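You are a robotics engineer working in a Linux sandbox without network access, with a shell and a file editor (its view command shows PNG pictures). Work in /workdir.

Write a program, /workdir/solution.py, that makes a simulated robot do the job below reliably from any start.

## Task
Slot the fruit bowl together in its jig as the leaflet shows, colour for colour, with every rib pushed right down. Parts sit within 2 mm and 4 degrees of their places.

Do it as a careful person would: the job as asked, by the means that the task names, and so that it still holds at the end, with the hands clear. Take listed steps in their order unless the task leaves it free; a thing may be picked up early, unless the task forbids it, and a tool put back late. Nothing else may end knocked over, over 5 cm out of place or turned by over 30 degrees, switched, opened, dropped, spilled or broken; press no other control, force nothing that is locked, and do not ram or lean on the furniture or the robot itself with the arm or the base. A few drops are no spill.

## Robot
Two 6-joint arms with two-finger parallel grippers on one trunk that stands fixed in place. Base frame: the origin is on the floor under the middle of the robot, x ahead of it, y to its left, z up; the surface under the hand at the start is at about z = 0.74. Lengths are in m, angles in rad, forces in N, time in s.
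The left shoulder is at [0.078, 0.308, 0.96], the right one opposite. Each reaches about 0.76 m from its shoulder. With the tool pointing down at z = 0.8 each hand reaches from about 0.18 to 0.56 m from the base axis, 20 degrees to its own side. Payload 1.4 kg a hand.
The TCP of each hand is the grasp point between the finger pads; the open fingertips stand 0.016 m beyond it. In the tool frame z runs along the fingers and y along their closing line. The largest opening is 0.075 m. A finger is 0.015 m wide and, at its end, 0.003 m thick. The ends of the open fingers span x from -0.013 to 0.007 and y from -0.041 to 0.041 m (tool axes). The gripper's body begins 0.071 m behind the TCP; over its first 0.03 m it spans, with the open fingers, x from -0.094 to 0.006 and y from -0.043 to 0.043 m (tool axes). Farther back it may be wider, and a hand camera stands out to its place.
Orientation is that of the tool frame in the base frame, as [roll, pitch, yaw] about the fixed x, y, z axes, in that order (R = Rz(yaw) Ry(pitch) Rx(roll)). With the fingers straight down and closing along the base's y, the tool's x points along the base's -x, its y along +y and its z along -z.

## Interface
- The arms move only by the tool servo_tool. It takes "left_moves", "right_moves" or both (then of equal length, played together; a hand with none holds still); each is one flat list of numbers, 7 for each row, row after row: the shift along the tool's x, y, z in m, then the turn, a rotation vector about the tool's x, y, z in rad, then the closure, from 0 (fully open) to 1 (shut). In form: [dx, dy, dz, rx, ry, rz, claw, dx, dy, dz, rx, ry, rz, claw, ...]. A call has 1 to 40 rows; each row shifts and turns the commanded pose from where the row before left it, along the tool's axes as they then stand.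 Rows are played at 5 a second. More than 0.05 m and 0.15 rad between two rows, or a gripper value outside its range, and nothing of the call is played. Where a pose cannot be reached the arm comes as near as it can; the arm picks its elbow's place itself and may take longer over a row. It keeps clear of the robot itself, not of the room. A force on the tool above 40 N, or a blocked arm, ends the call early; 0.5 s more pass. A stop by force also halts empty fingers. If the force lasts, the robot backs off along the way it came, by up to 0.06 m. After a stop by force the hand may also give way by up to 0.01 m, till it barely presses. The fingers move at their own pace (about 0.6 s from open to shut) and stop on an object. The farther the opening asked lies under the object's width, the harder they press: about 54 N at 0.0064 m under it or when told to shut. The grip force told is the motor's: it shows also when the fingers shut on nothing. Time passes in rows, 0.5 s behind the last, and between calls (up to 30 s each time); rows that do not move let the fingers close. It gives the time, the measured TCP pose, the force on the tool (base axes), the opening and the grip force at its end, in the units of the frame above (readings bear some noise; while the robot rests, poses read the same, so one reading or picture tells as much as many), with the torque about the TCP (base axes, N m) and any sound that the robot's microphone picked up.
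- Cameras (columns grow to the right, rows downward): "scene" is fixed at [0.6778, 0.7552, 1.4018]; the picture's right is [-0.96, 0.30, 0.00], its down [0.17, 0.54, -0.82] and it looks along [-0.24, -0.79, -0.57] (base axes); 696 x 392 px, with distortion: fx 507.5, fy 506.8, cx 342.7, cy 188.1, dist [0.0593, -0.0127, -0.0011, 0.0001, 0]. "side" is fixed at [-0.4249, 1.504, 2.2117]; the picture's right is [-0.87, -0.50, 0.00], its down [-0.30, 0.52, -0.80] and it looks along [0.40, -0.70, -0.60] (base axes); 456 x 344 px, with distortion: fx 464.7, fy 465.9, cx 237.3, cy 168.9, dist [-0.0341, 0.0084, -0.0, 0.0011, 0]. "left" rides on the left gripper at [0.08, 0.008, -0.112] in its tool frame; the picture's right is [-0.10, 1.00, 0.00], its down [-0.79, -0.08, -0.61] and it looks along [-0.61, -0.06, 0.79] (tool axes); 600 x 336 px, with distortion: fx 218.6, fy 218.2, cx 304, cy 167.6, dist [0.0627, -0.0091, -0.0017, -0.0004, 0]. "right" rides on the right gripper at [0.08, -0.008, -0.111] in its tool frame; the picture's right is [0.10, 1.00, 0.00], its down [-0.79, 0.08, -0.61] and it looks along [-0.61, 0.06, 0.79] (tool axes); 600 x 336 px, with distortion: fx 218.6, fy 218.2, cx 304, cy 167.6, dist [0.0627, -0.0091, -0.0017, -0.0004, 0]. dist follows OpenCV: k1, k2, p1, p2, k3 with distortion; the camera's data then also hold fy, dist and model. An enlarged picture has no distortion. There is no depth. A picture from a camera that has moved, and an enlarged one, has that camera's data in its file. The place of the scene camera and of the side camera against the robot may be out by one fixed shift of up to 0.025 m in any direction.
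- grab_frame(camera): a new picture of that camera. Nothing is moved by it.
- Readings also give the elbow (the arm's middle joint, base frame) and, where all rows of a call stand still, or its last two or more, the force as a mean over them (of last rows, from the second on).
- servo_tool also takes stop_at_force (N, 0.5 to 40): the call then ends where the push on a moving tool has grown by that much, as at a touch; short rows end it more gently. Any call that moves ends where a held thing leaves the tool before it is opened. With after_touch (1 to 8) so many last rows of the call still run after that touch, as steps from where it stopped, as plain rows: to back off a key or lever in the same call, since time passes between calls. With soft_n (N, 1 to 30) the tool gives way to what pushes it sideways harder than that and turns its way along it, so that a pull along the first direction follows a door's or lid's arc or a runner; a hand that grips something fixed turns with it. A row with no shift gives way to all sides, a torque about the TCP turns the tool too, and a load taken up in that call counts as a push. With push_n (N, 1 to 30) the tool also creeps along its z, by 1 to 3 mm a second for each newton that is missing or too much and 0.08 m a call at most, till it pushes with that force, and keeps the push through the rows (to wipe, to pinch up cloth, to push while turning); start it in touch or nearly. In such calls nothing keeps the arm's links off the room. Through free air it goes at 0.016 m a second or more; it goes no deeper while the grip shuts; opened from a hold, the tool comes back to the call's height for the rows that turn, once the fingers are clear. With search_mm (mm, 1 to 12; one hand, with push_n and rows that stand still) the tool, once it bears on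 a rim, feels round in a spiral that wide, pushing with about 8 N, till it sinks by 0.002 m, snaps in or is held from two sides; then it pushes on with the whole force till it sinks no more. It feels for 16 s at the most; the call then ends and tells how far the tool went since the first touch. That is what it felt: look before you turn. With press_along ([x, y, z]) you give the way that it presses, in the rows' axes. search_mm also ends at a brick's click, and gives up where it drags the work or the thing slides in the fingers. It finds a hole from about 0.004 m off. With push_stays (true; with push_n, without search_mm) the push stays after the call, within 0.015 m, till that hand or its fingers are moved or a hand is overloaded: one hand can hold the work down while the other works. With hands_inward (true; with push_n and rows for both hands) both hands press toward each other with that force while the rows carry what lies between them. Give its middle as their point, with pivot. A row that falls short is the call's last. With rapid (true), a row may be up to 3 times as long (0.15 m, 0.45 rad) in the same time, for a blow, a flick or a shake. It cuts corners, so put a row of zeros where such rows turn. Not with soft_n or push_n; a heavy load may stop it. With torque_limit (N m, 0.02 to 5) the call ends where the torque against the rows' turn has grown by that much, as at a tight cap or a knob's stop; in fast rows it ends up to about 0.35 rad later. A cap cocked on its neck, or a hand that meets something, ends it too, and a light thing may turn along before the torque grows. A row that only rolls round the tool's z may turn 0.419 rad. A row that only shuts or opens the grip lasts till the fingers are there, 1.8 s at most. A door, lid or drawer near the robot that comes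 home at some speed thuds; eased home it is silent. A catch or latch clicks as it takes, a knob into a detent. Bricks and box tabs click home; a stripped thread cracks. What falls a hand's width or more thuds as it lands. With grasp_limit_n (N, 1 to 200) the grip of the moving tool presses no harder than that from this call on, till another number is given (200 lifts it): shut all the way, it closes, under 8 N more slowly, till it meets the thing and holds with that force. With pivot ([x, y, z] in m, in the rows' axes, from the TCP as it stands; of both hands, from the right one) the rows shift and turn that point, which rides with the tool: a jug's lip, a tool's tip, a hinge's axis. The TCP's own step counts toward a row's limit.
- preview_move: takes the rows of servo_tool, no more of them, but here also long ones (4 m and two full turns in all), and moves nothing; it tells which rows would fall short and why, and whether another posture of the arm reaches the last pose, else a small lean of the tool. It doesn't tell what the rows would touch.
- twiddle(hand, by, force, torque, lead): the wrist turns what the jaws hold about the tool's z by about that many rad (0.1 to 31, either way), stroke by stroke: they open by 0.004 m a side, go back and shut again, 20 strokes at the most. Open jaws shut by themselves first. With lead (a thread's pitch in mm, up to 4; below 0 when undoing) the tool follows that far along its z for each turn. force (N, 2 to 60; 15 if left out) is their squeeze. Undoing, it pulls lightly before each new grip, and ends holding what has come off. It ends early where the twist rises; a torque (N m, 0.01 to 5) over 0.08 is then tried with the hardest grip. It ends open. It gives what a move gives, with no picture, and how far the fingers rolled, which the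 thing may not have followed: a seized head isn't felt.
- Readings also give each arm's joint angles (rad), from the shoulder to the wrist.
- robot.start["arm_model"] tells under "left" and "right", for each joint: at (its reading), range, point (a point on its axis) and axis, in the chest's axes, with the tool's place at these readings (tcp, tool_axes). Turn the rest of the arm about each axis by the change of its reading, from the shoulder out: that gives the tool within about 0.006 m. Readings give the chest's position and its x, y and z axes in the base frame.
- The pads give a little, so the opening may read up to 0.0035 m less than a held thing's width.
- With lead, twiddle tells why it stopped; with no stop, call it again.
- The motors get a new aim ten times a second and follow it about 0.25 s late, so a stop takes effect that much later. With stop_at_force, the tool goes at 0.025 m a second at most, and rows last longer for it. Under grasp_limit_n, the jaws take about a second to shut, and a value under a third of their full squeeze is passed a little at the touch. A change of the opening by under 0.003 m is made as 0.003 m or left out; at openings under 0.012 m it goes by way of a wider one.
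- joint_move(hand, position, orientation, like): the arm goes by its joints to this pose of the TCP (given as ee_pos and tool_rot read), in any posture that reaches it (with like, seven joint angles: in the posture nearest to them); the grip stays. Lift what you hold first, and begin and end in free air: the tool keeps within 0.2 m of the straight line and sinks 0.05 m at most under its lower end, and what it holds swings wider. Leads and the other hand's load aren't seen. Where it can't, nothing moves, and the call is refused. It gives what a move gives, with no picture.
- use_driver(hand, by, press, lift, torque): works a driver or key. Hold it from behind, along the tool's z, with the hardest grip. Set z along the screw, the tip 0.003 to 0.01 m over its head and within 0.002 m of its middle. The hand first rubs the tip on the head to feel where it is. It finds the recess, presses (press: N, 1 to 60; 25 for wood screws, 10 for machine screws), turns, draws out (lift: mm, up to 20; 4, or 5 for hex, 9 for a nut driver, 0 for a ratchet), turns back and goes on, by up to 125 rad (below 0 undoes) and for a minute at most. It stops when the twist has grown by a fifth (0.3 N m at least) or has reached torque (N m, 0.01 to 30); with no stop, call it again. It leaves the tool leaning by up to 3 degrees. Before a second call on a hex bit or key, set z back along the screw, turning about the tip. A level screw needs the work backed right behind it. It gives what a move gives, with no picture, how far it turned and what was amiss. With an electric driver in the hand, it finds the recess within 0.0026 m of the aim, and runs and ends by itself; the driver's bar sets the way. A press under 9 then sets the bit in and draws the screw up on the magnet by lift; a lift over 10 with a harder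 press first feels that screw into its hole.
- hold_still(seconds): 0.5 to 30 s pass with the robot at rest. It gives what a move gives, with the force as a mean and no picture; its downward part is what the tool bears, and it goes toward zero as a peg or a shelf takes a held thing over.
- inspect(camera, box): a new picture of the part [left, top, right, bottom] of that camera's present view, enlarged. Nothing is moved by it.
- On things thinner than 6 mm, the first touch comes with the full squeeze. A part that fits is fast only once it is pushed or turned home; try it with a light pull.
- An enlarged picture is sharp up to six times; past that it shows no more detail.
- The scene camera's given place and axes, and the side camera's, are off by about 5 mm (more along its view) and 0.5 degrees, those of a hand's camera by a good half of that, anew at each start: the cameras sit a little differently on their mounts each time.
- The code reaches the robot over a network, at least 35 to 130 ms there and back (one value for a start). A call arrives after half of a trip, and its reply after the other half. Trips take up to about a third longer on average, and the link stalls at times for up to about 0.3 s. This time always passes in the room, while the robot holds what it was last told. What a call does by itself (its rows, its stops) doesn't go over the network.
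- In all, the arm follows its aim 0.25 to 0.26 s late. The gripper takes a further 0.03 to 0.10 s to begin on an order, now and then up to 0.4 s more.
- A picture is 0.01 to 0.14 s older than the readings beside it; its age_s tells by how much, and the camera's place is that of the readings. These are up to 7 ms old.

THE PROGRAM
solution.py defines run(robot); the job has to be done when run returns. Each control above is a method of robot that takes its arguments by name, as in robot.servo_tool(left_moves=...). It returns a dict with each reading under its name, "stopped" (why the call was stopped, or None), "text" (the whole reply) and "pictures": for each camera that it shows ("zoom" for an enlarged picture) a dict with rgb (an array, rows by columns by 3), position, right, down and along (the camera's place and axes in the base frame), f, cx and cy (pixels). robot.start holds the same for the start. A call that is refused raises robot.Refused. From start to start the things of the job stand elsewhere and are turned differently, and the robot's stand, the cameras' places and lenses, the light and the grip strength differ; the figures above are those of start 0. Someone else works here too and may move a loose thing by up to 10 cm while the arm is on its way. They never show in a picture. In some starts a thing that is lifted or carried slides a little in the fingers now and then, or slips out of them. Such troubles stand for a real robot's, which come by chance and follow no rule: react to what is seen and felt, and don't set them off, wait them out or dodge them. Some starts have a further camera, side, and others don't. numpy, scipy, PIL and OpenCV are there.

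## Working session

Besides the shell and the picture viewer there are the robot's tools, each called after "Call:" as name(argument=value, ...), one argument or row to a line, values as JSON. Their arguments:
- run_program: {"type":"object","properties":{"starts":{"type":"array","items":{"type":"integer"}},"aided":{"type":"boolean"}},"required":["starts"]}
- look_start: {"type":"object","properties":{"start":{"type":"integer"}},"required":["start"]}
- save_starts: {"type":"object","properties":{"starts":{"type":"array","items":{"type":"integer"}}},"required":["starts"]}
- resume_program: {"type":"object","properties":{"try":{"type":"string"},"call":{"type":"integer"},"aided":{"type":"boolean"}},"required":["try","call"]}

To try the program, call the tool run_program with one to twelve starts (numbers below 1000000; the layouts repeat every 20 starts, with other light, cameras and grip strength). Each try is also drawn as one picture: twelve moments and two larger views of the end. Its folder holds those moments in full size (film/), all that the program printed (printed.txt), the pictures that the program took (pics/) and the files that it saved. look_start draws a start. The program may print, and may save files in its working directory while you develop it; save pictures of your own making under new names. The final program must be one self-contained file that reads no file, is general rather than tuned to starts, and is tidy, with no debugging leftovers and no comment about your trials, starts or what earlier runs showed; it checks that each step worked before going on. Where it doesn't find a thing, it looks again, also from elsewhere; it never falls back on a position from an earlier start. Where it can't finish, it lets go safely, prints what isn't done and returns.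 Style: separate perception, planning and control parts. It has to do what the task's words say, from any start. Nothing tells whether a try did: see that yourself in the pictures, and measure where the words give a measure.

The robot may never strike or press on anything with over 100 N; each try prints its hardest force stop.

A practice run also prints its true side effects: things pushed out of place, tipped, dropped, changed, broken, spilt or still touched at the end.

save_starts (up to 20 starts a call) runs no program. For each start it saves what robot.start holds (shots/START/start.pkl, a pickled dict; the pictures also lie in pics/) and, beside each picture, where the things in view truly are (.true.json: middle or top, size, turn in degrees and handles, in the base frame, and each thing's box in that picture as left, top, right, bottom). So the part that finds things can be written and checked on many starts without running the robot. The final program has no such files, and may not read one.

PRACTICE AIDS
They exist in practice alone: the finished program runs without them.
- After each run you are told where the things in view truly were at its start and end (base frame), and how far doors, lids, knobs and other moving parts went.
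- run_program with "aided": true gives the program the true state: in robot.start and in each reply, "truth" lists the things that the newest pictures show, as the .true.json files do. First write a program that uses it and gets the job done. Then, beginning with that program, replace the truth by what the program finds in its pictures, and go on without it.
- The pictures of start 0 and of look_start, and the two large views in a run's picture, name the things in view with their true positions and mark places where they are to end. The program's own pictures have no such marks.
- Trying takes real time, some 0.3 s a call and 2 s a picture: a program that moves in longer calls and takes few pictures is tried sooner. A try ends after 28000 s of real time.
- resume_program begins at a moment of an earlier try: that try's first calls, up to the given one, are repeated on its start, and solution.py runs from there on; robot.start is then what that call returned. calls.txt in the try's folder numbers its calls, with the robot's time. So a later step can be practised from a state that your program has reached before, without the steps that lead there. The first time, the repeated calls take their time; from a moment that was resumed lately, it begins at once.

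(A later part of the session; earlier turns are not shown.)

View /workdir/m1.png

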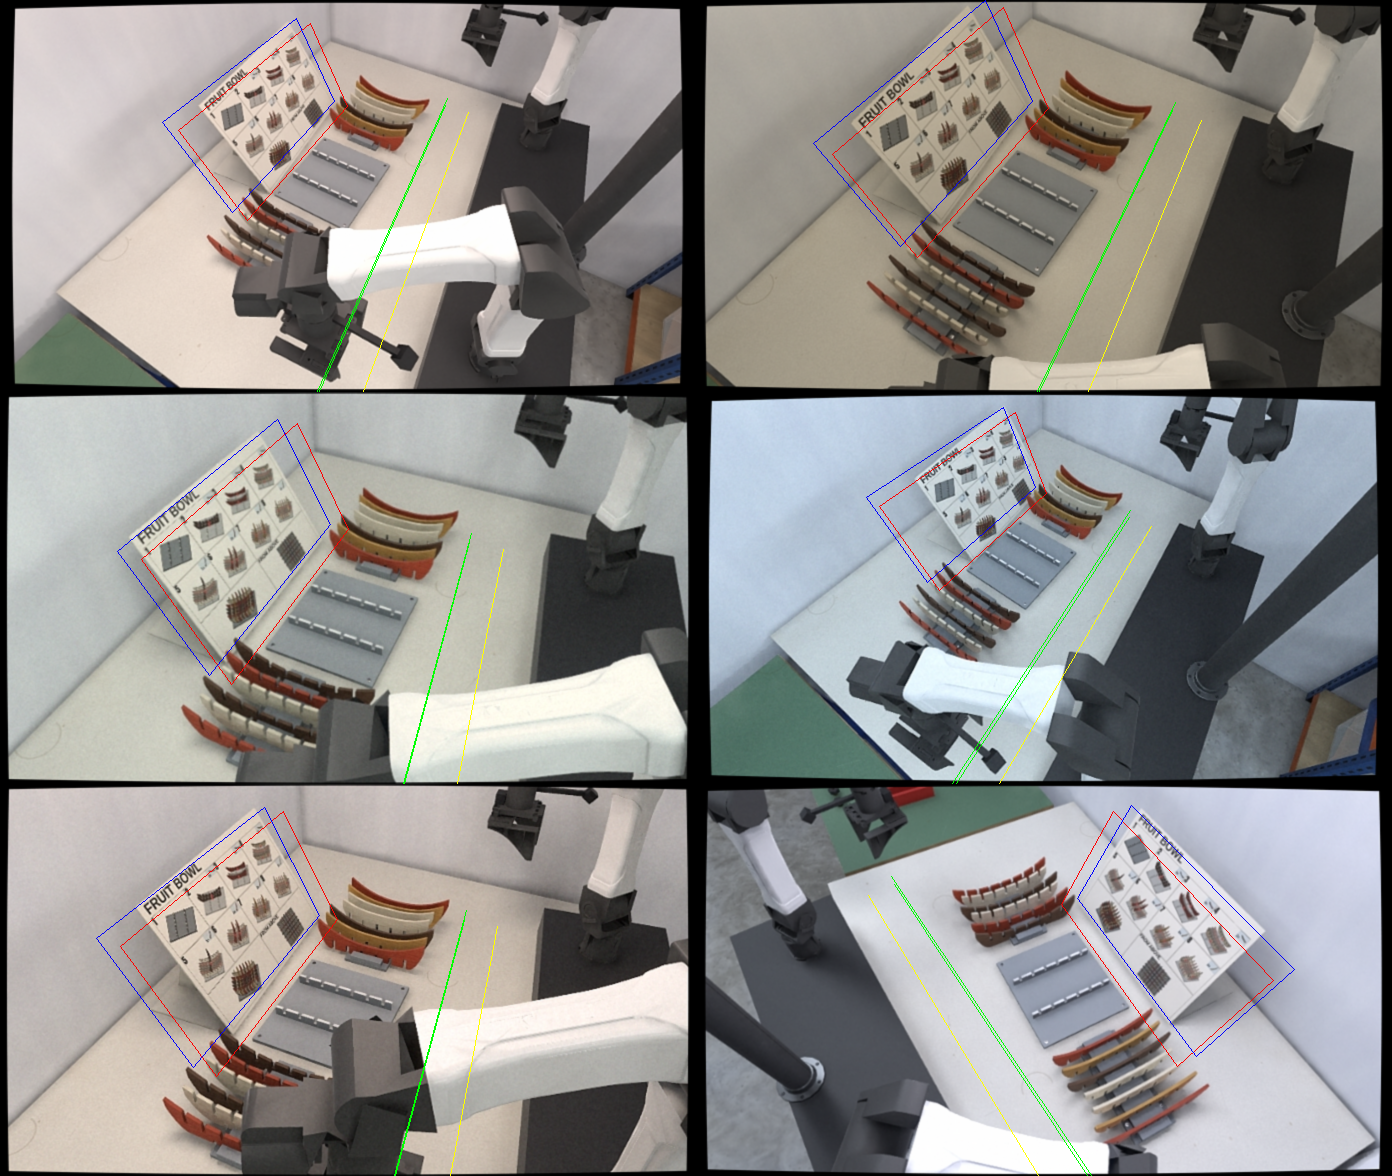

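```bash
cd /workdir && ls && wc -l src/*.py devtail.py build.py dv.py && cat build.py && cat src/a_head.py src/b_kit.py
```

```text
G.json
build.py
calib.py
dev_model.py
devlib.py
devtail.py
dv.py
exp
geo.py
kin.py
lib0.py
m1.png
m2.png
montage.py
old
pics
reach.py
rect.py
runs
shots
solution.py
src
start0
  125 src/a_head.py
  153 src/b_kit.py
  253 src/c_fit.py
  138 src/d_search.py
  145 src/e_chain.py
  164 src/e_scene.py
  371 src/f_plan.py
  139 src/g_control.py
  283 src/h_job.py
   74 devtail.py
    8 build.py
   54 dv.py
 1907 total
import glob,sys,re,os
src=''.join(open(f).read() for f in sorted(glob.glob('/workdir/src/*.py')))
if 'final' in sys.argv:
    src=''.join(l for l in src.splitlines(True) if not re.match(r'\s*(note|keep)\(',l))
else:
    src+=open('/workdir/devtail.py').read()+'\n'.join(open(a).read() if os.path.exists(a) else a for a in sys.argv[1:])+'\n'
compile(src,'solution.py','exec')
open('/workdir/solution.py','w').write(src)
"""Slots the fruit bowl together in its jig.

The file has five parts: geometry, the things of the job, perception, planning and control.
Poses are 4 x 4 matrices in the robot's base frame. A rib's own x runs along it, z points up
and its origin is the middle of its lower edge.
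"""
import contextlib
import functools
import itertools

import cv2
import numpy as np
from scipy.optimize import linear_sum_assignment
from scipy.spatial.transform import Rotation

# ======================================================================================
# Geometry
# ======================================================================================

MM = 0.001
DEG = np.pi / 180
X, Y, Z = np.eye(3)


def turn(rotvec):
    return cv2.Rodrigues(np.asarray(rotvec, float))[0]


def rotvec(R):
    return Rotation.from_matrix(R).as_rotvec()


def frame(p=(0, 0, 0), R=None):
    T = np.eye(4)
    T[:3, 3] = p
    if R is not None:
        T[:3, :3] = R
    return T


def shift(x=0.0, y=0.0, z=0.0):
    return frame((x, y, z))


def raised(pose, height):
    return shift(z=height) @ pose


def spin(axis, angle):
    return frame(R=turn(axis * angle))


inv = np.linalg.inv
FLIP = spin(Z, np.pi)


def carry(T, points):
    return np.asarray(points) @ np.swapaxes(T[..., :3, :3], -1, -2) + (T[:3, 3] if T.ndim == 2 else T[:, None, :3, 3])


def nudge(step):
    """The pose change made of a shift (first three numbers) and a rotation vector."""
    return frame(step[:3], turn(step[3:]))


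def gap(A, B):
    """The step, in the axes of A, that leads from pose A to pose B."""
    D = inv(A) @ B
    return np.concatenate([D[..., :3, 3], rotvec(D[..., :3, :3])], axis=-1)


def line(A, B, mm=20, degrees=5):
    """Poses on the straight way from A to B, B included, no farther apart than this."""
    step = gap(A, B)
    count = int(max(np.linalg.norm(step[:3]) / (mm * MM), np.linalg.norm(step[3:]) / (degrees * DEG))) + 1
    return [A @ nudge(step * (k + 1) / count) for k in range(count)]


def sigma(mm, degrees):
    return np.r_[np.broadcast_to(mm, 3) * MM, np.broadcast_to(degrees, 3) * DEG]


class Solid:
    """A flat outline in x and z (counter-clockwise), drawn out along y, with points sampled on its edges."""

    def __init__(self, outline, thickness, colour=np.zeros((2, 3)), place=np.eye(4), spacing=2.5 * MM):
        n = len(outline)
        this, after = np.arange(n), (np.arange(n) + 1) % n
        front = np.c_[outline[:, 0], np.full(n, -thickness / 2), outline[:, 1]]
        self.corners = carry(place, np.r_[front, front + thickness * Y])
        run = front[after] - front
        rim = np.cross(Y, run / np.linalg.norm(run, axis=1)[:, None])
        self.normals = np.r_[rim, [-Y, Y]] @ place[:3, :3].T
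        self.faces = list(np.c_[this, after, after + n, this + n]) + [this, this + n]
        self.anchor = np.array([face[0] for face in self.faces])
        self.colour = np.asarray(colour, float)
        edges = [(i + side * n, after[i] + side * n, i, n + side) for i in this for side in (0, 1)]
        edges += [(after[i], after[i] + n, i, after[i]) for i in this if rim[i] @ rim[after[i]] < 0.9]
        rows, parts = [], []
        for edge in edges:
            count = int(np.linalg.norm(self.corners[edge[1]] - self.corners[edge[0]]) / spacing + 0.4)
            rows += [edge] * count
            parts += [(k + 0.5) / count for k in range(count)]
        rows = np.array(rows)
        start, end = self.corners[rows[:, 0]], self.corners[rows[:, 1]]
        self.points = start + (end - start) * np.array(parts)[:, None]
        self.tangents = (end - start) / np.linalg.norm(end - start, axis=1)[:, None]
        self.beside = rows[:, 2:]

    def distance(self, points):
        """How near these points come to the solid, which must be convex (below 0: inside)."""
        levels = (self.normals * self.corners[self.anchor]).sum(1)
        return (points @ self.normals.T - levels).max(1).min(initial=1.0)


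class Body:
    """Something rigid with a pose. In pictures, bodies that are not `modelled` only hide others."""

    def __init__(self, solids=(), pose=np.eye(4), modelled=True):
        self.solids, self.pose, self.modelled = list(solids), pose.copy(), modelled

    def points(self, pose=None):
        return carry(self.pose if pose is None else pose, np.concatenate([solid.points for solid in self.solids]))


# ======================================================================================
# The things of the job (lengths in this part are in mm unless multiplied by MM)
# ======================================================================================

TABLE_HEIGHT = 0.741
WORK_MIDDLE = (0.52, 0.0)
PLATE = 8
THICKNESS, SLOT, CHAMFER, PITCH = 6, 6.55, 1.55, 34
COMB_PLACES, COMB_HEIGHT, COMB_FLOOR = (-51, 51), 20, 8.2
RACK_PITCH, RACK_SLOT = 32, 8.4

# The leaflet, step by step: which ribs, and how far from the bowl's middle they stand.
LEAFLET = [("long", "walnut", 17), ("long", "padauk", 51), ("long", "maple", 85),
           ("short", "walnut", 0), ("short", "padauk", 34), ("short", "oak", 68), ("short", "maple", 102)]

# The look of upright and of level faces.
TABLE_COLOUR, GRIPPER_COLOUR = (195, 195, 200), (42, 42, 45)
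COLOURS = {"walnut": [(55, 40, 32), (85, 65, 58)], "padauk": [(135, 52, 40), (160, 72, 60)],
           "oak": [(140, 105, 58), (180, 145, 95)], "maple": [(160, 153, 143), (205, 202, 195)],
           "plate": [(88, 96, 110), (132, 142, 160)], "comb": [(98, 106, 120), (195, 200, 215)]}


def slotted(height, start, end, slots, inward):
    """An edge that follows height(x) from start to end, with chamfered slots given as (x, floor)."""
    points = []
    for middle, floor in list(slots) + [(end + SLOT / 2 + CHAMFER, None)]:
        stop = middle - SLOT / 2 - CHAMFER
        points += [(x, height(x)) for x in np.linspace(start, stop, 2 + int((stop - start) / 5))]
        if floor is not None:
            left, right = middle - SLOT / 2, middle + SLOT / 2
            points += [(left, height(left) + inward * CHAMFER), (left, floor),
                       (right, floor), (right, height(right) + inward * CHAMFER)]
            start = right + CHAMFER
    return points


def outline(lower, upper, half_length, end_height):
    """Joins a lower and an upper edge; the upper corners are chamfered."""
    corner = end_height - CHAMFER
    return np.array(lower + [(half_length, corner)] + upper[::-1] + [(-half_length, corner)]) * MM


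def rectangle(left, right, low, high):
    return np.array([(left, low), (right, low), (right, high), (left, high)]) * MM


class Pattern:
    """One kind of rib: an upright slice of the bowl, `offset` from its middle."""

    def __init__(self, kind, wood, offset):
        self.name, self.kind, self.wood, self.offset = f"{kind} {wood} rib", kind, wood, offset
        self.along, self.across = (140, 124) if kind == "long" else (124, 140)
        self.half_length = end = self.along * (1 - (offset / self.across) ** 3) ** (1 / 3)
        self.crossings = PITCH * (np.arange(-3, 4) if kind == "long" else np.arange(-2.5, 3))
        laps = [(x, (self.top(x) + self.bottom(x)) / 2) for x in self.crossings]
        above, below = (laps, [(x, COMB_FLOOR) for x in COMB_PLACES]) if kind == "long" else ([], laps)
        edge = outline(slotted(self.bottom, -end, end, below, 1),
                       slotted(self.top, CHAMFER - end, end - CHAMFER, above, -1), end, self.top(end))
        self.solid = Solid(edge, THICKNESS * MM, COLOURS[wood])
        lower = [(x, self.bottom(x)) for x in end * np.array([-1, -0.9, -0.75, -0.55, 0.55, 0.75, 0.9, 1])]
        self.hull = Solid(np.array(lower + [(end, self.top(end)), (-end, self.top(end))]) * MM, THICKNESS * MM)

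    def radius(self, x):
        return ((abs(x) / self.along) ** 3 + (self.offset / self.across) ** 3) ** (1 / 3)

    def top(self, x):
        return 30 + 42 * self.radius(x) ** 2.2

    def bottom(self, x):
        return 50.4 * (max(0, self.radius(x) - 0.75) / 0.25) ** 2.14

    def seats(self):
        """Where ribs of this kind belong, in the jig's frame."""
        offsets = sorted({-self.offset * MM, self.offset * MM})
        return [shift(x=d) @ spin(Z, -90 * DEG) if self.kind == "long" else shift(y=d) for d in offsets]

    def entry_heights(self):
        """How high over its seat (m) the rib can first touch, and where it has to be in line both ways."""
        if self.kind == "long":
            return COMB_HEIGHT * MM, (COMB_HEIGHT - COMB_FLOOR) * MM
        height = max(self.top(x) - self.bottom(x) for x in self.crossings)
        return height * MM, height / 2 * MM

    def blunt_height(self):
        """How high over its seat (m) a tooth without a lead-in meets the rib below; None if it has no such tooth."""
        slot = self.crossings[-1]
        tooth = slot + SLOT / 2
        if self.kind == "short" and self.bottom(tooth + CHAMFER) - self.bottom(tooth) > CHAMFER / 2:
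            return ((self.top(slot) + self.bottom(slot)) / 2 - self.bottom(tooth + CHAMFER)) * MM
        return None


KINDS = ("long", "short")
PATTERNS = [Pattern(*step) for step in LEAFLET]


class Rib(Body):
    def __init__(self, pattern, pose):
        super().__init__([pattern.solid], pose)
        self.pattern = pattern


def jig_solids():
    """The plate, whose top is the frame's z = 0, and the two combs, which run along x."""
    slots = [(x, COMB_FLOOR) for x in PITCH * np.arange(-2.5, 3)]
    comb = outline([(-104, 0), (104, 0)], slotted(lambda x: COMB_HEIGHT, CHAMFER - 104, 104 - CHAMFER, slots, -1),
                   104, COMB_HEIGHT)
    return [Solid(rectangle(-115, 115, -PLATE, 0), 260 * MM, COLOURS["plate"])] + [
        Solid(comb, THICKNESS * MM, COLOURS["comb"], shift(y=y * MM)) for y in COMB_PLACES]


def rack_slots(count):
    return [shift(y=(k - (count - 1) / 2) * RACK_PITCH * MM) for k in range(count)]


def rack_solids(count):
    """A base, whose top is the frame's z = 0, and blocks with a slot along x between each two."""
    middles = [slot[1, 3] / MM for slot in rack_slots(count)]
    end = middles[-1] + RACK_SLOT / 2 + 18
    walls = [-end] + [y + side * RACK_SLOT / 2 for y in middles for side in (-1, 1)] + [end]
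    return [Solid(rectangle(-50, 50, -PLATE, 0), 2 * end * MM, COLOURS["plate"])] + [
        Solid(rectangle(-36, 36, 0, 11.8), (b - a) * MM, COLOURS["plate"], shift(y=(a + b) / 2 * MM))
        for a, b in zip(walls[::2], walls[1::2])]


WIDEST = 75
FINGERTIP = 16


class Gripper:
    """Convex pieces that enclose the gripper in the tool frame, with the fingers this far apart."""

    FINGER = [([(-15, 7), (6.5, 7), (6.5, 16), (-6, 16)], 4.5), ([(-27, -5), (6.5, -5), (6.5, 7), (-15, 7)], 6.5),
              ([(-42, -20), (6.5, -20), (6.5, -5), (-27, -5)], 12), ([(-57, -35), (6.5, -35), (6.5, -20), (-42, -20)], 18),
              ([(-94, -62), (6.5, -62), (6.5, -35), (-57, -35), (-94, -47)], 23)]
    HOUSING = [(rectangle(-94, 6, -90, -62), 86), (rectangle(-76, -12, -205, -90), 64),
               (rectangle(-12, 80, -130, -114), 24), (rectangle(74, 102, -136, -108), 40)]

    def __init__(self, opening):
        self.fingers = [Solid(np.array(shape) * MM, thick * MM, place=shift(y=side * (opening + thick) / 2 * MM),
                              spacing=6 * MM) for shape, thick in self.FINGER for side in (-1, 1)]
        self.housing = [Solid(shape, width * MM, spacing=6 * MM) for shape, width in self.HOUSING]
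        self.solids = self.fingers + self.housing


gripper = functools.cache(Gripper)


def fingertip(tool):
    return (tool @ shift(z=FINGERTIP * MM))[..., :3, 3]
```

```bash
cd /workdir && cat src/c_fit.py
```

```text
# ======================================================================================
# Perception: fitting the model's edges to pictures
# ======================================================================================

def camera_pose(picture):
    axes = np.transpose([picture["right"], picture["down"], picture["along"]])
    return frame(picture["position"], Rotation.from_matrix(axes).as_matrix())


class View:
    """A picture without distortion, taken by the camera `eye` (a Body)."""

    def __init__(self, picture, eye, zoom=1.0):
        self.eye = eye
        self.focal = np.array([picture["f"], picture.get("fy", picture["f"])])
        self.centre = np.array([picture["cx"], picture["cy"]])
        rgb = np.ascontiguousarray(picture["rgb"])
        if picture.get("dist") is not None:
            K = np.array([[self.focal[0], 0, self.centre[0]], [0, self.focal[1], self.centre[1]], [0, 0, 1]])
            maps = cv2.initUndistortRectifyMap(K, np.asarray(picture["dist"], float), None, K,
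                                               rgb.shape[1::-1], cv2.CV_32FC1)
            rgb = cv2.remap(rgb, *maps, cv2.INTER_CUBIC)
            self.valid = ((maps[0] > 1) & (maps[0] < rgb.shape[1] - 2) & (maps[1] > 1) & (maps[1] < rgb.shape[0] - 2))
        else:
            self.valid = np.ones(rgb.shape[:2], bool)
        self.rgb = cv2.GaussianBlur(rgb.astype(np.float32), (0, 0), 0.6)
        self.size = np.array(rgb.shape[1::-1])
        self.zoom = zoom

    def pixels(self, points):
        return points[..., :2] / points[..., 2:] * self.focal + self.centre

    def sample(self, pixels, image=None):
        pixels = pixels.astype(np.float32)
        return cv2.remap(self.rgb if image is None else image, pixels[..., 0], pixels[..., 1],
                         cv2.INTER_LINEAR, borderMode=cv2.BORDER_REPLICATE)


NEAR = 8 * MM


def in_front(polygon):
    """The part of a polygon (camera axes) that lies before the lens."""
    if polygon[:, 2].min() >= NEAR:
        return polygon
    kept = []
    for a, b in zip(polygon, np.roll(polygon, -1, axis=0)):
        if a[2] >= NEAR:
            kept.append(a)
        if (a[2] >= NEAR) != (b[2] >= NEAR):
            kept.append(a + (b - a) * (NEAR - a[2]) / (b[2] - a[2]))
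    return np.array(kept)


class Sketch:
    """What a view would show of these bodies: the nearest face at each pixel, and each face's colour."""

    def __init__(self, view, bodies):
        self.view = view
        width, height = view.size
        self.face = np.zeros((height, width), np.int32)
        self.depth = np.full((height, width), np.inf, np.float32)
        self.drawn = []
        colours, known = [[TABLE_COLOUR]], [[True]]
        count = 1
        for body in bodies:
            for solid in body.solids:
                if self.draw(solid, inv(view.eye.pose) @ body.pose, count):
                    self.drawn.append((body, solid, count))
                    up = np.clip(solid.normals @ body.pose[2, :3], -0.3, 1)[:, None]
                    colours.append(solid.colour[0] + (solid.colour[1] - solid.colour[0]) * up)
                    known.append([body.modelled] * len(up))
                    count += len(up)
        self.colours, self.known = np.concatenate(colours), np.concatenate(known)

    def draw(self, solid, T, first):
        view = self.view
        corners = carry(T, solid.corners)
        if corners[:, 2].max() < NEAR:
            return False
        normals = solid.normals @ T[:3, :3].T
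        offsets = (normals * corners[solid.anchor]).sum(1)
        shown = [k for k in np.flatnonzero(offsets < -1e-6) if corners[solid.faces[k], 2].max() > NEAR]
        shown.sort(key=lambda k: 1 if k >= len(offsets) - 2 else -np.linalg.norm(corners[solid.faces[k]].sum(0)))
        polygons = [view.pixels(in_front(corners[solid.faces[k]])) for k in shown]
        if not polygons:
            return False
        every = np.concatenate(polygons)
        low = np.clip(np.floor(every.min(0)), 0, view.size).astype(int)
        high = np.clip(np.ceil(every.max(0)) + 1, 0, view.size).astype(int)
        if (high <= low).any():
            return False
        patch = np.full((high - low)[::-1], -1, np.int32)
        for k, polygon in zip(shown, polygons):
            cv2.fillPoly(patch, [np.round((polygon - low) * 8).astype(np.int32)], int(k), shift=3)
        v, u = np.nonzero(patch >= 0)
        k = patch[v, u]
        u, v = u + low[0], v + low[1]
        slope = (normals[k, 0] * (u - view.centre[0]) / view.focal[0]
                 + normals[k, 1] * (v - view.centre[1]) / view.focal[1] + normals[k, 2])
        depth = np.clip(offsets[k] / np.minimum(slope, -1e-6), corners[:, 2].min(), corners[:, 2].max())
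        nearer = depth < self.depth[v, u]
        u, v = u[nearer], v[nearer]
        self.depth[v, u], self.face[v, u] = depth[nearer], first + k[nearer]
        return True

    def edges(self):
        """For each drawn solid, the edge points in sight, with their normals and expected colour steps."""
        view = self.view
        for body, solid, first in self.drawn:
            if not body.modelled:
                continue
            T = inv(view.eye.pose) @ body.pose
            points = carry(T, solid.points)
            index = np.flatnonzero(points[:, 2] > 3 * NEAR)
            pixels = view.pixels(points[index])
            inside = ((pixels > 4) & (pixels < view.size - 5)).all(1)
            index, pixels = index[inside], pixels[inside]
            along = view.pixels(points[index] + MM * solid.tangents[index] @ T[:3, :3].T) - pixels
            scale = np.linalg.norm(along, axis=1) + 1e-9
            normals = along[:, ::-1] * (1, -1) / scale[:, None]
            spots = np.round(pixels + normals * np.array([-1.6, 1.6])[:, None, None]).astype(int)
            sides = self.face[spots[..., 1], spots[..., 0]]
            steps = self.colours[sides[1]] - self.colours[sides[0]]
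            own = (sides[:, :, None] == first + solid.beside[index]).any(axis=(0, 2))
            good = (own & self.known[sides].all(0) & view.valid[spots[..., 1], spots[..., 0]].all(0)
                    & (np.linalg.norm(steps, axis=1) > 14))
            if good.any():
                yield body, solid, index[good], pixels[good], normals[good], steps[good], scale[good]


class Marks:
    """The model's edge points in one view, and how much the picture looks like them across each edge."""

    def __init__(self, view, bodies, reach):
        self.view = view
        found = list(Sketch(view, bodies).edges())
        self.bodies = [f[0] for f in found for _ in f[2]]
        if not found:
            return
        self.local = np.concatenate([f[1].points[f[2]] for f in found])
        self.pixels, self.normals, self.steps, scale = (np.concatenate([f[k] for f in found]) for k in (3, 4, 5, 6))
        self.offsets = np.arange(-reach, reach + 1)
        across = np.arange(-reach - 1, reach + 2)[None, :, None] * self.normals[:, None]
        sideways = (self.normals[:, ::-1] * (1, -1) * np.clip(0.6 * scale, 0.5, 2.5)[:, None])[:, None]
        profile = sum(view.sample(self.pixels[:, None] + across + k * sideways) for k in (-1, 0, 1)) / 3
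        slope = profile[:, 2:] - profile[:, :-2]
        contrast = np.linalg.norm(self.steps, axis=1)
        response = np.einsum("ijk,ik->ij", slope, self.steps / contrast[:, None])
        before, here, after = response[:, :-2], response[:, 1:-1], response[:, 2:]
        peak = (here > before) & (here >= after) & (here > 5)
        self.places = self.offsets[1:-1] + np.where(peak, 0.5 * (after - before) / (2 * here - before - after + 1e-6), 0)
        self.strength = peak * np.minimum(1, here / (6 + 0.15 * contrast[:, None])) ** 2
        self.weight = np.minimum(1, scale * 1.2) * np.minimum(1, contrast / 50)
        self.grain = 0.25 * scale

    def members(self, body):
        return np.array([b is body for b in self.bodies], bool)

    def slopes(self, free):
        """How far each point moves across its edge (pixels) for a step of each free body."""
        view = self.view
        J = np.zeros((len(self.local), 6 * len(free)))
        for body in set(self.bodies):
            rows = self.members(body)
            T = inv(view.eye.pose) @ body.pose
            points = carry(T, self.local[rows])
            flat = self.normals[rows] * view.focal / points[:, 2:]
            pull = np.c_[flat, -(flat * points[:, :2]).sum(1) / points[:, 2]]
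            if view.eye in free:
                k = 6 * free.index(view.eye)
                J[rows, k:k + 6] = -np.c_[pull, np.cross(points, pull)]
            if body in free:
                k = 6 * free.index(body)
                pull = pull @ T[:3, :3]
                J[rows, k:k + 6] = np.c_[pull, np.cross(self.local[rows], pull)]
        return J

    def match(self, moved, spread):
        """The likeliest picture edge for each point once it has moved so far, and how good that is."""
        spread = np.hypot(spread, self.grain)[:, None]
        score = self.strength * np.exp(-0.5 * ((self.places - moved[:, None]) / spread) ** 2)
        best = score.argmax(1)
        rows = np.arange(len(best))
        return self.places[rows, best], score[rows, best]


class Belief:
    """What is known beforehand of a body's pose, alone or against another body (sigma: 3 in m, 3 in rad)."""

    def __init__(self, body, sigma, base=None, at=np.eye(4)):
        self.body, self.base, self.sigma, self.at = body, base, np.asarray(sigma, float), at
        self.expected = (body.pose if base is None else inv(base.pose) @ body.pose) @ at

    def error(self, body_step=np.zeros(6), base_step=np.zeros(6)):
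        pose = self.body.pose @ nudge(body_step) @ self.at
        if self.base is not None:
            pose = inv(self.base.pose @ nudge(base_step)) @ pose
        return gap(self.expected, pose) / self.sigma

    def linearised(self, free):
        error = self.error()
        J = np.zeros((6, 6 * len(free)))
        for k, step in enumerate(np.eye(6) * 1e-5):
            if self.body in free:
                J[:, 6 * free.index(self.body) + k] = (self.error(body_step=step) - error) / 1e-5
            if self.base in free:
                J[:, 6 * free.index(self.base) + k] = (self.error(base_step=step) - error) / 1e-5
        return error, J


class Fit:
    """Moves the bodies named in the beliefs till the model's edges lie on those of the pictures."""

    def __init__(self, views, bodies, beliefs, reaches=(8, 4, 3), follow=lambda: None):
        self.free = free = list(dict.fromkeys(belief.body for belief in beliefs))
        for reach in reaches:
            follow()
            self.marks = [m for m in (Marks(view, bodies, round(reach * view.zoom ** 0.6)) for view in views) if m.bodies]
            slopes = [m.slopes(free) for m in self.marks]
            error, prior = (np.concatenate(part) for part in zip(*(b.linearised(free) for b in beliefs)))
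            step = np.zeros(6 * len(free))
            for share in np.geomspace(0.6, 0.15, 8):
                H, g = prior.T @ prior, -prior.T @ error
                for m, J in zip(self.marks, slopes):
                    spread = max(0.7, share * m.offsets[-1])
                    place, score = m.match(J @ step, spread)
                    weighted = J.T * (m.weight * score / (1 + spread + m.grain) ** 2)
                    H, g = H + weighted @ J, g + weighted @ place
                step = np.linalg.solve(H, g)
            for k, body in enumerate(free):
                body.pose = body.pose @ nudge(step[6 * k:6 * k + 6])
        follow()
        self.covariance = np.linalg.inv(H)
        self.scores = [m.match(J @ step, 1.0)[1] for m, J in zip(self.marks, slopes)]

    def support(self, *bodies, eye=None):
        """The share of these bodies' edges that the pictures (or those of one eye) bear out."""
        seen, total = 0.0, 10.0
        for m, score in zip(self.marks, self.scores):
            if eye in (None, m.view.eye):
                rows = np.any([m.members(body) for body in bodies], axis=0)
                seen, total = seen + m.weight[rows] @ score[rows], total + m.weight[rows].sum()
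        return seen / total

    def covariance_of(self, body):
        k = 6 * self.free.index(body)
        return self.covariance[k:k + 6, k:k + 6]

    def doubt(self, body):
        return np.sqrt(np.diag(self.covariance_of(body)))
```

```bash
cd /workdir && cat src/d_search.py src/e_chain.py
```

```text
# ======================================================================================
# Perception: searching for things
# ======================================================================================

def search(view, bodies, movers, motions, reach=4):
    """How well the picture suits the movers' edges after each of these motions (about 0 to 1)."""
    marks = Marks(view, bodies, 1)
    rows = np.flatnonzero([body in movers for body in marks.bodies])
    if len(rows) < 20:
        return np.zeros(len(motions))
    rows = rows[np.linspace(0, len(rows) - 1, min(len(rows), 150)).astype(int)]
    points = np.array([carry(marks.bodies[k].pose, marks.local[k]) for k in rows])
    steps = marks.steps[rows]
    steps = steps / (0.4 * (steps ** 2).sum(1, keepdims=True))
    across = reach * marks.normals[rows]
    picture = cv2.GaussianBlur(view.rgb, (0, 0), reach / 2)
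    scores = []
    for part in np.array_split(inv(view.eye.pose) @ motions, len(motions) // 4000 + 1):
        seen = carry(part, points)
        seen[..., 2] = np.maximum(seen[..., 2], NEAR)
        pixels = view.pixels(seen)
        change = view.sample(pixels + across, picture) - view.sample(pixels - across, picture)
        inside = ((pixels > 0) & (pixels < view.size)).all(-1)
        scores.append((np.clip(np.einsum("ijk,jk->ij", change, steps), -0.5, 1) * inside).mean(1))
    return np.concatenate(scores)


def best_apart(poses, scores, count, mm, degrees):
    """The best scored poses, each differing by this much from all better ones."""
    poses, kept = poses[np.argsort(-scores)[:2000]], []
    while len(poses) and len(kept) < count:
        kept.append(poses[0])
        poses = poses[(np.abs(gap(poses[0], poses)) > sigma(mm, degrees)).any(1)]
    return kept


def steps(*ranges):
    """All pose changes made of these shifts (mm) and turns (degrees), one range for each of the six."""
    table = np.array(list(itertools.product(*map(np.atleast_1d, ranges)))) * sigma(1, 1)
    changes = np.tile(np.eye(4), (len(table), 1, 1))
    changes[:, :3, 3], changes[:, :3, :3] = table[:, :3], Rotation.from_rotvec(table[:, 3:]).as_matrix()
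    return changes


def hunt(views, bodies, body, poses, spread, count=3, margin=0.0):
    """Moves the body to the one of these poses that fits best, if that is better by the margin; gives its support."""
    scores = sum(search(view, bodies, [body], poses @ inv(body.pose)) for view in views)
    found, present = [], body.pose
    for guess in [present] + best_apart(poses, scores, count, 4, 2):
        body.pose = guess
        support = Fit(views, bodies, [Belief(body, spread)]).support(body)
        found.append((support + margin * (guess is present), support, body.pose))
    _, support, body.pose = max(found, key=lambda entry: entry[0])
    note("  hunt", np.array([entry[1] for entry in found]) * 100, gap(present, body.pose) / U6)
    return support


def flat(mm, degrees):
    """The doubt about something that stands on the table."""
    return sigma((mm, mm, 0.1), (0.01, 0.01, degrees))


def find_jig(view, eye_doubt):
    """The jig as one picture shows it, its x pointing away from the robot; None if it isn't seen."""
    shifts, solids = steps(range(-250, 251, 8), range(-500, 501, 8), 0, 0, 0, 0), jig_solids()
    guesses = [Body(solids, shift(*WORK_MIDDLE, TABLE_HEIGHT + PLATE * MM) @ spin(Z, yaw * DEG)) for yaw in range(-90, 90, 4)]
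    poses = np.concatenate([shifts @ guess.pose for guess in guesses])
    scores = np.concatenate([search(view, [guess], [guess], shifts) for guess in guesses])
    told, found = view.eye.pose, []
    for pose in best_apart(poses, scores, 8, 20, 15):
        jig, view.eye.pose = Body(solids, pose), told
        fit = Fit([view], [jig], [Belief(jig, flat(20, 5)), Belief(view.eye, eye_doubt)], (12, 8, 5, 3))
        found.append((fit.support(jig), jig))
    view.eye.pose = told
    support, jig = max(found, key=lambda entry: entry[0])
    note("jig", np.round(sorted(entry[0] for entry in found), 2) * 100)
    return jig if support > 0.62 else None


def woods(view):
    """For each pixel, the name of the colour that it is nearest to, with the light judged by the table."""
    shades = view.rgb[view.valid]
    light = np.median(shades[shades.sum(1) > np.median(shades.sum(1))], axis=0) / TABLE_COLOUR
    palette = {name: np.mean(faces, axis=0) for name, faces in COLOURS.items()} | {"gripper": GRIPPER_COLOUR}
    ratio = np.log(np.maximum(view.rgb / light, 4)[:, :, None] / list(palette.values()))
    brightness = ratio.mean(-1, keepdims=True)
    unlike = (((ratio - brightness) / 0.12) ** 2).sum(-1) + (brightness[..., 0] / 0.35) ** 2
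    return np.array(list(palette))[unlike.argmin(-1)]


def share(view, mask, poses, points):
    """For each pose, how much of these points falls on the mask."""
    mask = cv2.GaussianBlur(mask.astype(np.float32), (0, 0), 1.5)
    mask[[0, -1]] = mask[:, [0, -1]] = 0
    parts = []
    for part in np.array_split(inv(view.eye.pose) @ poses, len(poses) // 20000 + 1):
        seen = carry(part, points)
        seen[..., 2] = np.maximum(seen[..., 2], NEAR)
        parts.append(view.sample(view.pixels(seen), mask).mean(1))
    return np.concatenate(parts)


def spine(pattern):
    """Points just under a rib's upper edge."""
    return np.array([(x, 0, pattern.top(x) - 2) for x in np.linspace(-0.95, 0.95, 25) * pattern.half_length]) * MM


IN_RACK = sigma((5, 0.8, 0.2), (2, 0.2, 0.5))


def find_rack(view, middle, kind, others):
    """The rack of this kind of rib near `middle`, as (support, rack, ribs). Its red ribs give it away."""
    patterns = [pattern for pattern in PATTERNS if pattern.kind == kind for _ in pattern.seats()]
    solids, slots, colours = rack_solids(len(patterns)), rack_slots(len(patterns)), woods(view)
    red = next(pattern for pattern in patterns if pattern.wood == "padauk")
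    poses = shift(*middle[:2], TABLE_HEIGHT + PLATE * MM) @ steps(
        range(-180, 181, 8), range(-240, 241, 8), 0, 0, 0, range(-90, 90, 3))
    candidates = []
    for pose in best_apart(poses, share(view, colours == "padauk", poses, spine(red)), 3, (90, 25, 25), 20):
        rib = Rib(red, pose)
        hunt([view], others + [rib], rib, pose @ steps(range(-40, 41, 8), range(-16, 17, 2), 0, 0, 0, range(-8, 9, 2)),
             flat(6, 2), 2)
        for slot in slots:
            rack = Body(solids, rib.pose @ inv(slot))
            screens = [Body([red.hull], rack.pose @ other, modelled=False) for other in slots]
            fit = Fit([view], others + screens + [rack], [Belief(rack, flat(6, 1))], (8, 4))
            candidates.append((fit.support(rack), rack))
    found = []
    for _, rack in sorted(candidates, key=lambda entry: -entry[0])[:3]:
        places = rack.pose @ np.array(slots)
        shares = [share(view, colours == pattern.wood, places, spine(patterns[0])[4:-4]) for pattern in patterns]
        ribs = [Rib(patterns[k], places[slot]) for k, slot in zip(*linear_sum_assignment(shares, maximize=True))]
        fit = Fit([view], others + [rack] + ribs, [Belief(rack, flat(3, 1))] + [Belief(rib, IN_RACK, rack) for rib in ribs])
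        found.append((min(fit.support(rack), fit.support(*ribs)), rack, [rib for rib in ribs if fit.support(rib) > 0.25]))
        note("rack", kind, np.array([fit.support(rack), fit.support(*ribs)]) * 100, rack.pose[:3, 3] / MM, " ".join(r.pattern.wood for r in sorted(ribs, key=lambda r: r.pose[1, 3])), np.array([fit.support(r) for r in ribs]) * 100)
    return max(found, key=lambda entry: entry[0])


# ======================================================================================
# Perception: where the hands truly are
# ======================================================================================

class Chain:
    """An arm's six joints as the robot tells them. The methods also take whole arrays of postures."""

    STRAIGHTEST_ELBOW = 0.45

    def __init__(self, start, side):
        model = start["arm_model"][side]
        chest = frame(start["chest position"], np.transpose(start["chest axes"]))
        self.used = [k for k, axis in enumerate(model["axis"]) if np.any(axis)]
        self.rest = np.array(model["at"])[self.used]
        self.low, self.high = np.array(model["range"])[self.used].T + np.array([[0.02], [-0.02]])
        self.low[2] = self.STRAIGHTEST_ELBOW
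        axes = np.array(model["axis"])[self.used] @ chest[:3, :3].T
        self.axes = axes / np.linalg.norm(axes, axis=1)[:, None]
        self.points = carry(chest, np.array(model["point"])[self.used])
        self.twists = np.zeros((6, 4, 4))
        self.twists[:, :3, :3] = np.cross(np.eye(3), self.axes[:, None])
        self.twists[:, :3, 3] = np.cross(self.points, self.axes)
        self.tool = chest @ frame(model["tcp"], Rotation.from_matrix(np.transpose(model["tool_axes"])).as_matrix())

    def links(self, q):
        """The tool's pose, and each joint's axis and a point on it."""
        angles = (q - self.rest)[..., None, None]
        moves = np.eye(4) + np.sin(angles) * self.twists + (1 - np.cos(angles)) * (self.twists @ self.twists)
        for k in range(1, 6):
            moves[..., k, :, :] = moves[..., k - 1, :, :] @ moves[..., k, :, :]
        axes = (moves[..., :3, :3] @ self.axes[:, :, None])[..., 0]
        points = (moves[..., :3, :3] @ self.points[:, :, None])[..., 0] + moves[..., :3, 3]
        return moves[..., 5, :, :] @ self.tool, axes, points

    def forward(self, q):
        return self.links(q)[0]

    def jacobian(self, q, attached=np.eye(4)):
        """The pose of a frame on the tool, and its step (in its own axes) for a turn of each joint."""
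        T, axes, points = self.links(q)
        T = T @ attached
        R = T[..., :3, :3]
        return T, np.swapaxes(np.concatenate([np.cross(axes, T[..., None, :3, 3] - points) @ R, axes @ R], -1), -1, -2)

    def solve(self, target, q):
        """The postures nearest to these tool poses, found from q on, and how far (m) each falls short."""
        scale = np.r_[1, 1, 1, 0.3, 0.3, 0.3]
        q = np.broadcast_to(q, target.shape[:-2] + (6,))
        for _ in range(40):
            T, J = self.jacobian(q)
            error, J = gap(T, target) * scale, J * scale[:, None]
            Jt = np.swapaxes(J, -1, -2)
            pull = (Jt @ error[..., None])[..., 0]
            free = ~(((q <= self.low) & (pull < 0)) | ((q >= self.high) & (pull > 0)))
            H = Jt @ J * free[..., None] * free[..., None, :] + 5e-5 * np.eye(6)
            step = np.linalg.solve(H, (pull * free)[..., None])[..., 0]
            size = np.abs(step).max(-1, keepdims=True)
            q = np.clip(q + step * np.minimum(1, 0.4 / (size + 1e-12)), self.low, self.high)
            if size.max() < 1e-5:
                break
        return q, np.linalg.norm(error, axis=-1)

    def posture(self, tool, q):
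        """The posture close to q that has exactly this tool pose."""
        for _ in range(3):
            T, J = self.jacobian(q)
            q = q + np.linalg.solve(J.T @ J + 1e-5 * np.eye(6), J.T @ gap(T, tool))
        return q

    def load(self, q):
        """Roughly the torque (N m) that the arm's weight puts on each joint."""
        T, axes, points = self.links(q)
        centres = [points[..., 1:3, :].mean(-2), points[..., 2:4, :].mean(-2), points[..., 4, :],
                   (T @ (-0.044, 0, -0.12, 1))[..., :3]]
        return sum(weight * (np.cross(centre[..., None, :] - points, -Z) * axes).sum(-1) * (np.arange(6) <= last)
                   for centre, weight, last in zip(centres, (13.7, 9.8, 4.9, 8.8), (1, 2, 4, 5)))


class Calibration:
    """Learns from the hand camera's fixes how an arm's true pose differs from its motor readings.

    A Kalman filter estimates the joints' offsets, their give under load, the camera's mount, the
    arm's place against the table and a slack in each joint that holds only near the present posture.
    """

    OFFSET, GIVE, SLACK, MOUNT, STAND = (slice(6 * k, 6 * k + 6) for k in range(5))
    SLACK_SIZE = 0.002
    BACKLASH = np.array([2.7, 0, 0, 0, 0.6, 1.0]) * 1e-3

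    def __init__(self, chain, mount, q):
        self.chain, self.told_mount, self.q = chain, mount, q
        self.play = np.zeros(6)
        self.state = np.zeros(30)
        self.state[self.OFFSET] = (0, -0.007, -0.015, 0, 0, 0)
        self.state[self.GIVE] = (0, 0.001, 0.003, 0.006, 0.02, 0)
        self.covariance = np.diag(np.r_[0.012, 0.01, 0.012, 0.03, 0.03, 0.04, 1e-4, 5e-4, 0.002, 0.005, 0.02, 1e-3,
                                        np.full(6, self.SLACK_SIZE), sigma(2.5, 0.2), sigma((15, 15, 2), (0.2, 0.3, 0.7))] ** 2)

    def moved(self, q):
        """Follows the motors to the posture q."""
        self.play = np.clip(self.play - (q - self.q), -self.BACKLASH, self.BACKLASH)
        kept = np.ones(30)
        kept[self.SLACK] = np.exp(-np.abs(q - self.q).max() / 0.3)
        self.state *= kept
        self.covariance = self.covariance * np.outer(kept, kept) + np.diag((1 - kept ** 2) * self.SLACK_SIZE ** 2)
        self.q = q

    def error(self, q, state):
        return state[self.OFFSET] + state[self.GIVE] * self.chain.load(q) + state[self.SLACK] + self.play

    def mount(self):
        return self.told_mount @ nudge(self.state[self.MOUNT])

    def tool(self, q=None, state=None):
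        q, state = self.q if q is None else q, self.state if state is None else state
        return nudge(state[self.STAND]) @ self.chain.forward(q + self.error(q, state))

    def eye(self, state=None):
        state = self.state if state is None else state
        return self.tool(state=state) @ self.told_mount @ nudge(state[self.MOUNT])

    def posture(self, tool, near=None):
        """The motor angles that bring the tool truly to these poses, and how far each falls short."""
        q, miss = self.chain.solve(inv(nudge(self.state[self.STAND])) @ tool, self.q if near is None else near)
        return q - self.error(q, self.state), miss

    def sensitivity(self):
        eye = self.eye()
        return gap(eye, np.array([self.eye(self.state + step) for step in np.eye(30) * 1e-5])).T / 1e-5

    def doubt(self):
        H = self.sensitivity()
        return np.sqrt(np.diag(H @ self.covariance @ H.T))

    def learn(self, eye, covariance):
        self.covariance[self.SLACK, self.SLACK] += np.eye(6) * 0.0015 ** 2
        before = self.state.copy()
        for _ in range(3):
            H = self.sensitivity()
            noise = 4 * covariance + np.diag(sigma(0.15, 0.03) ** 2)
            gain = self.covariance @ H.T @ inv(H @ self.covariance @ H.T + noise)
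            self.state = before + gain @ (gap(self.eye(), eye) + H @ (self.state - before))
        self.covariance = self.covariance - gain @ H @ self.covariance
```

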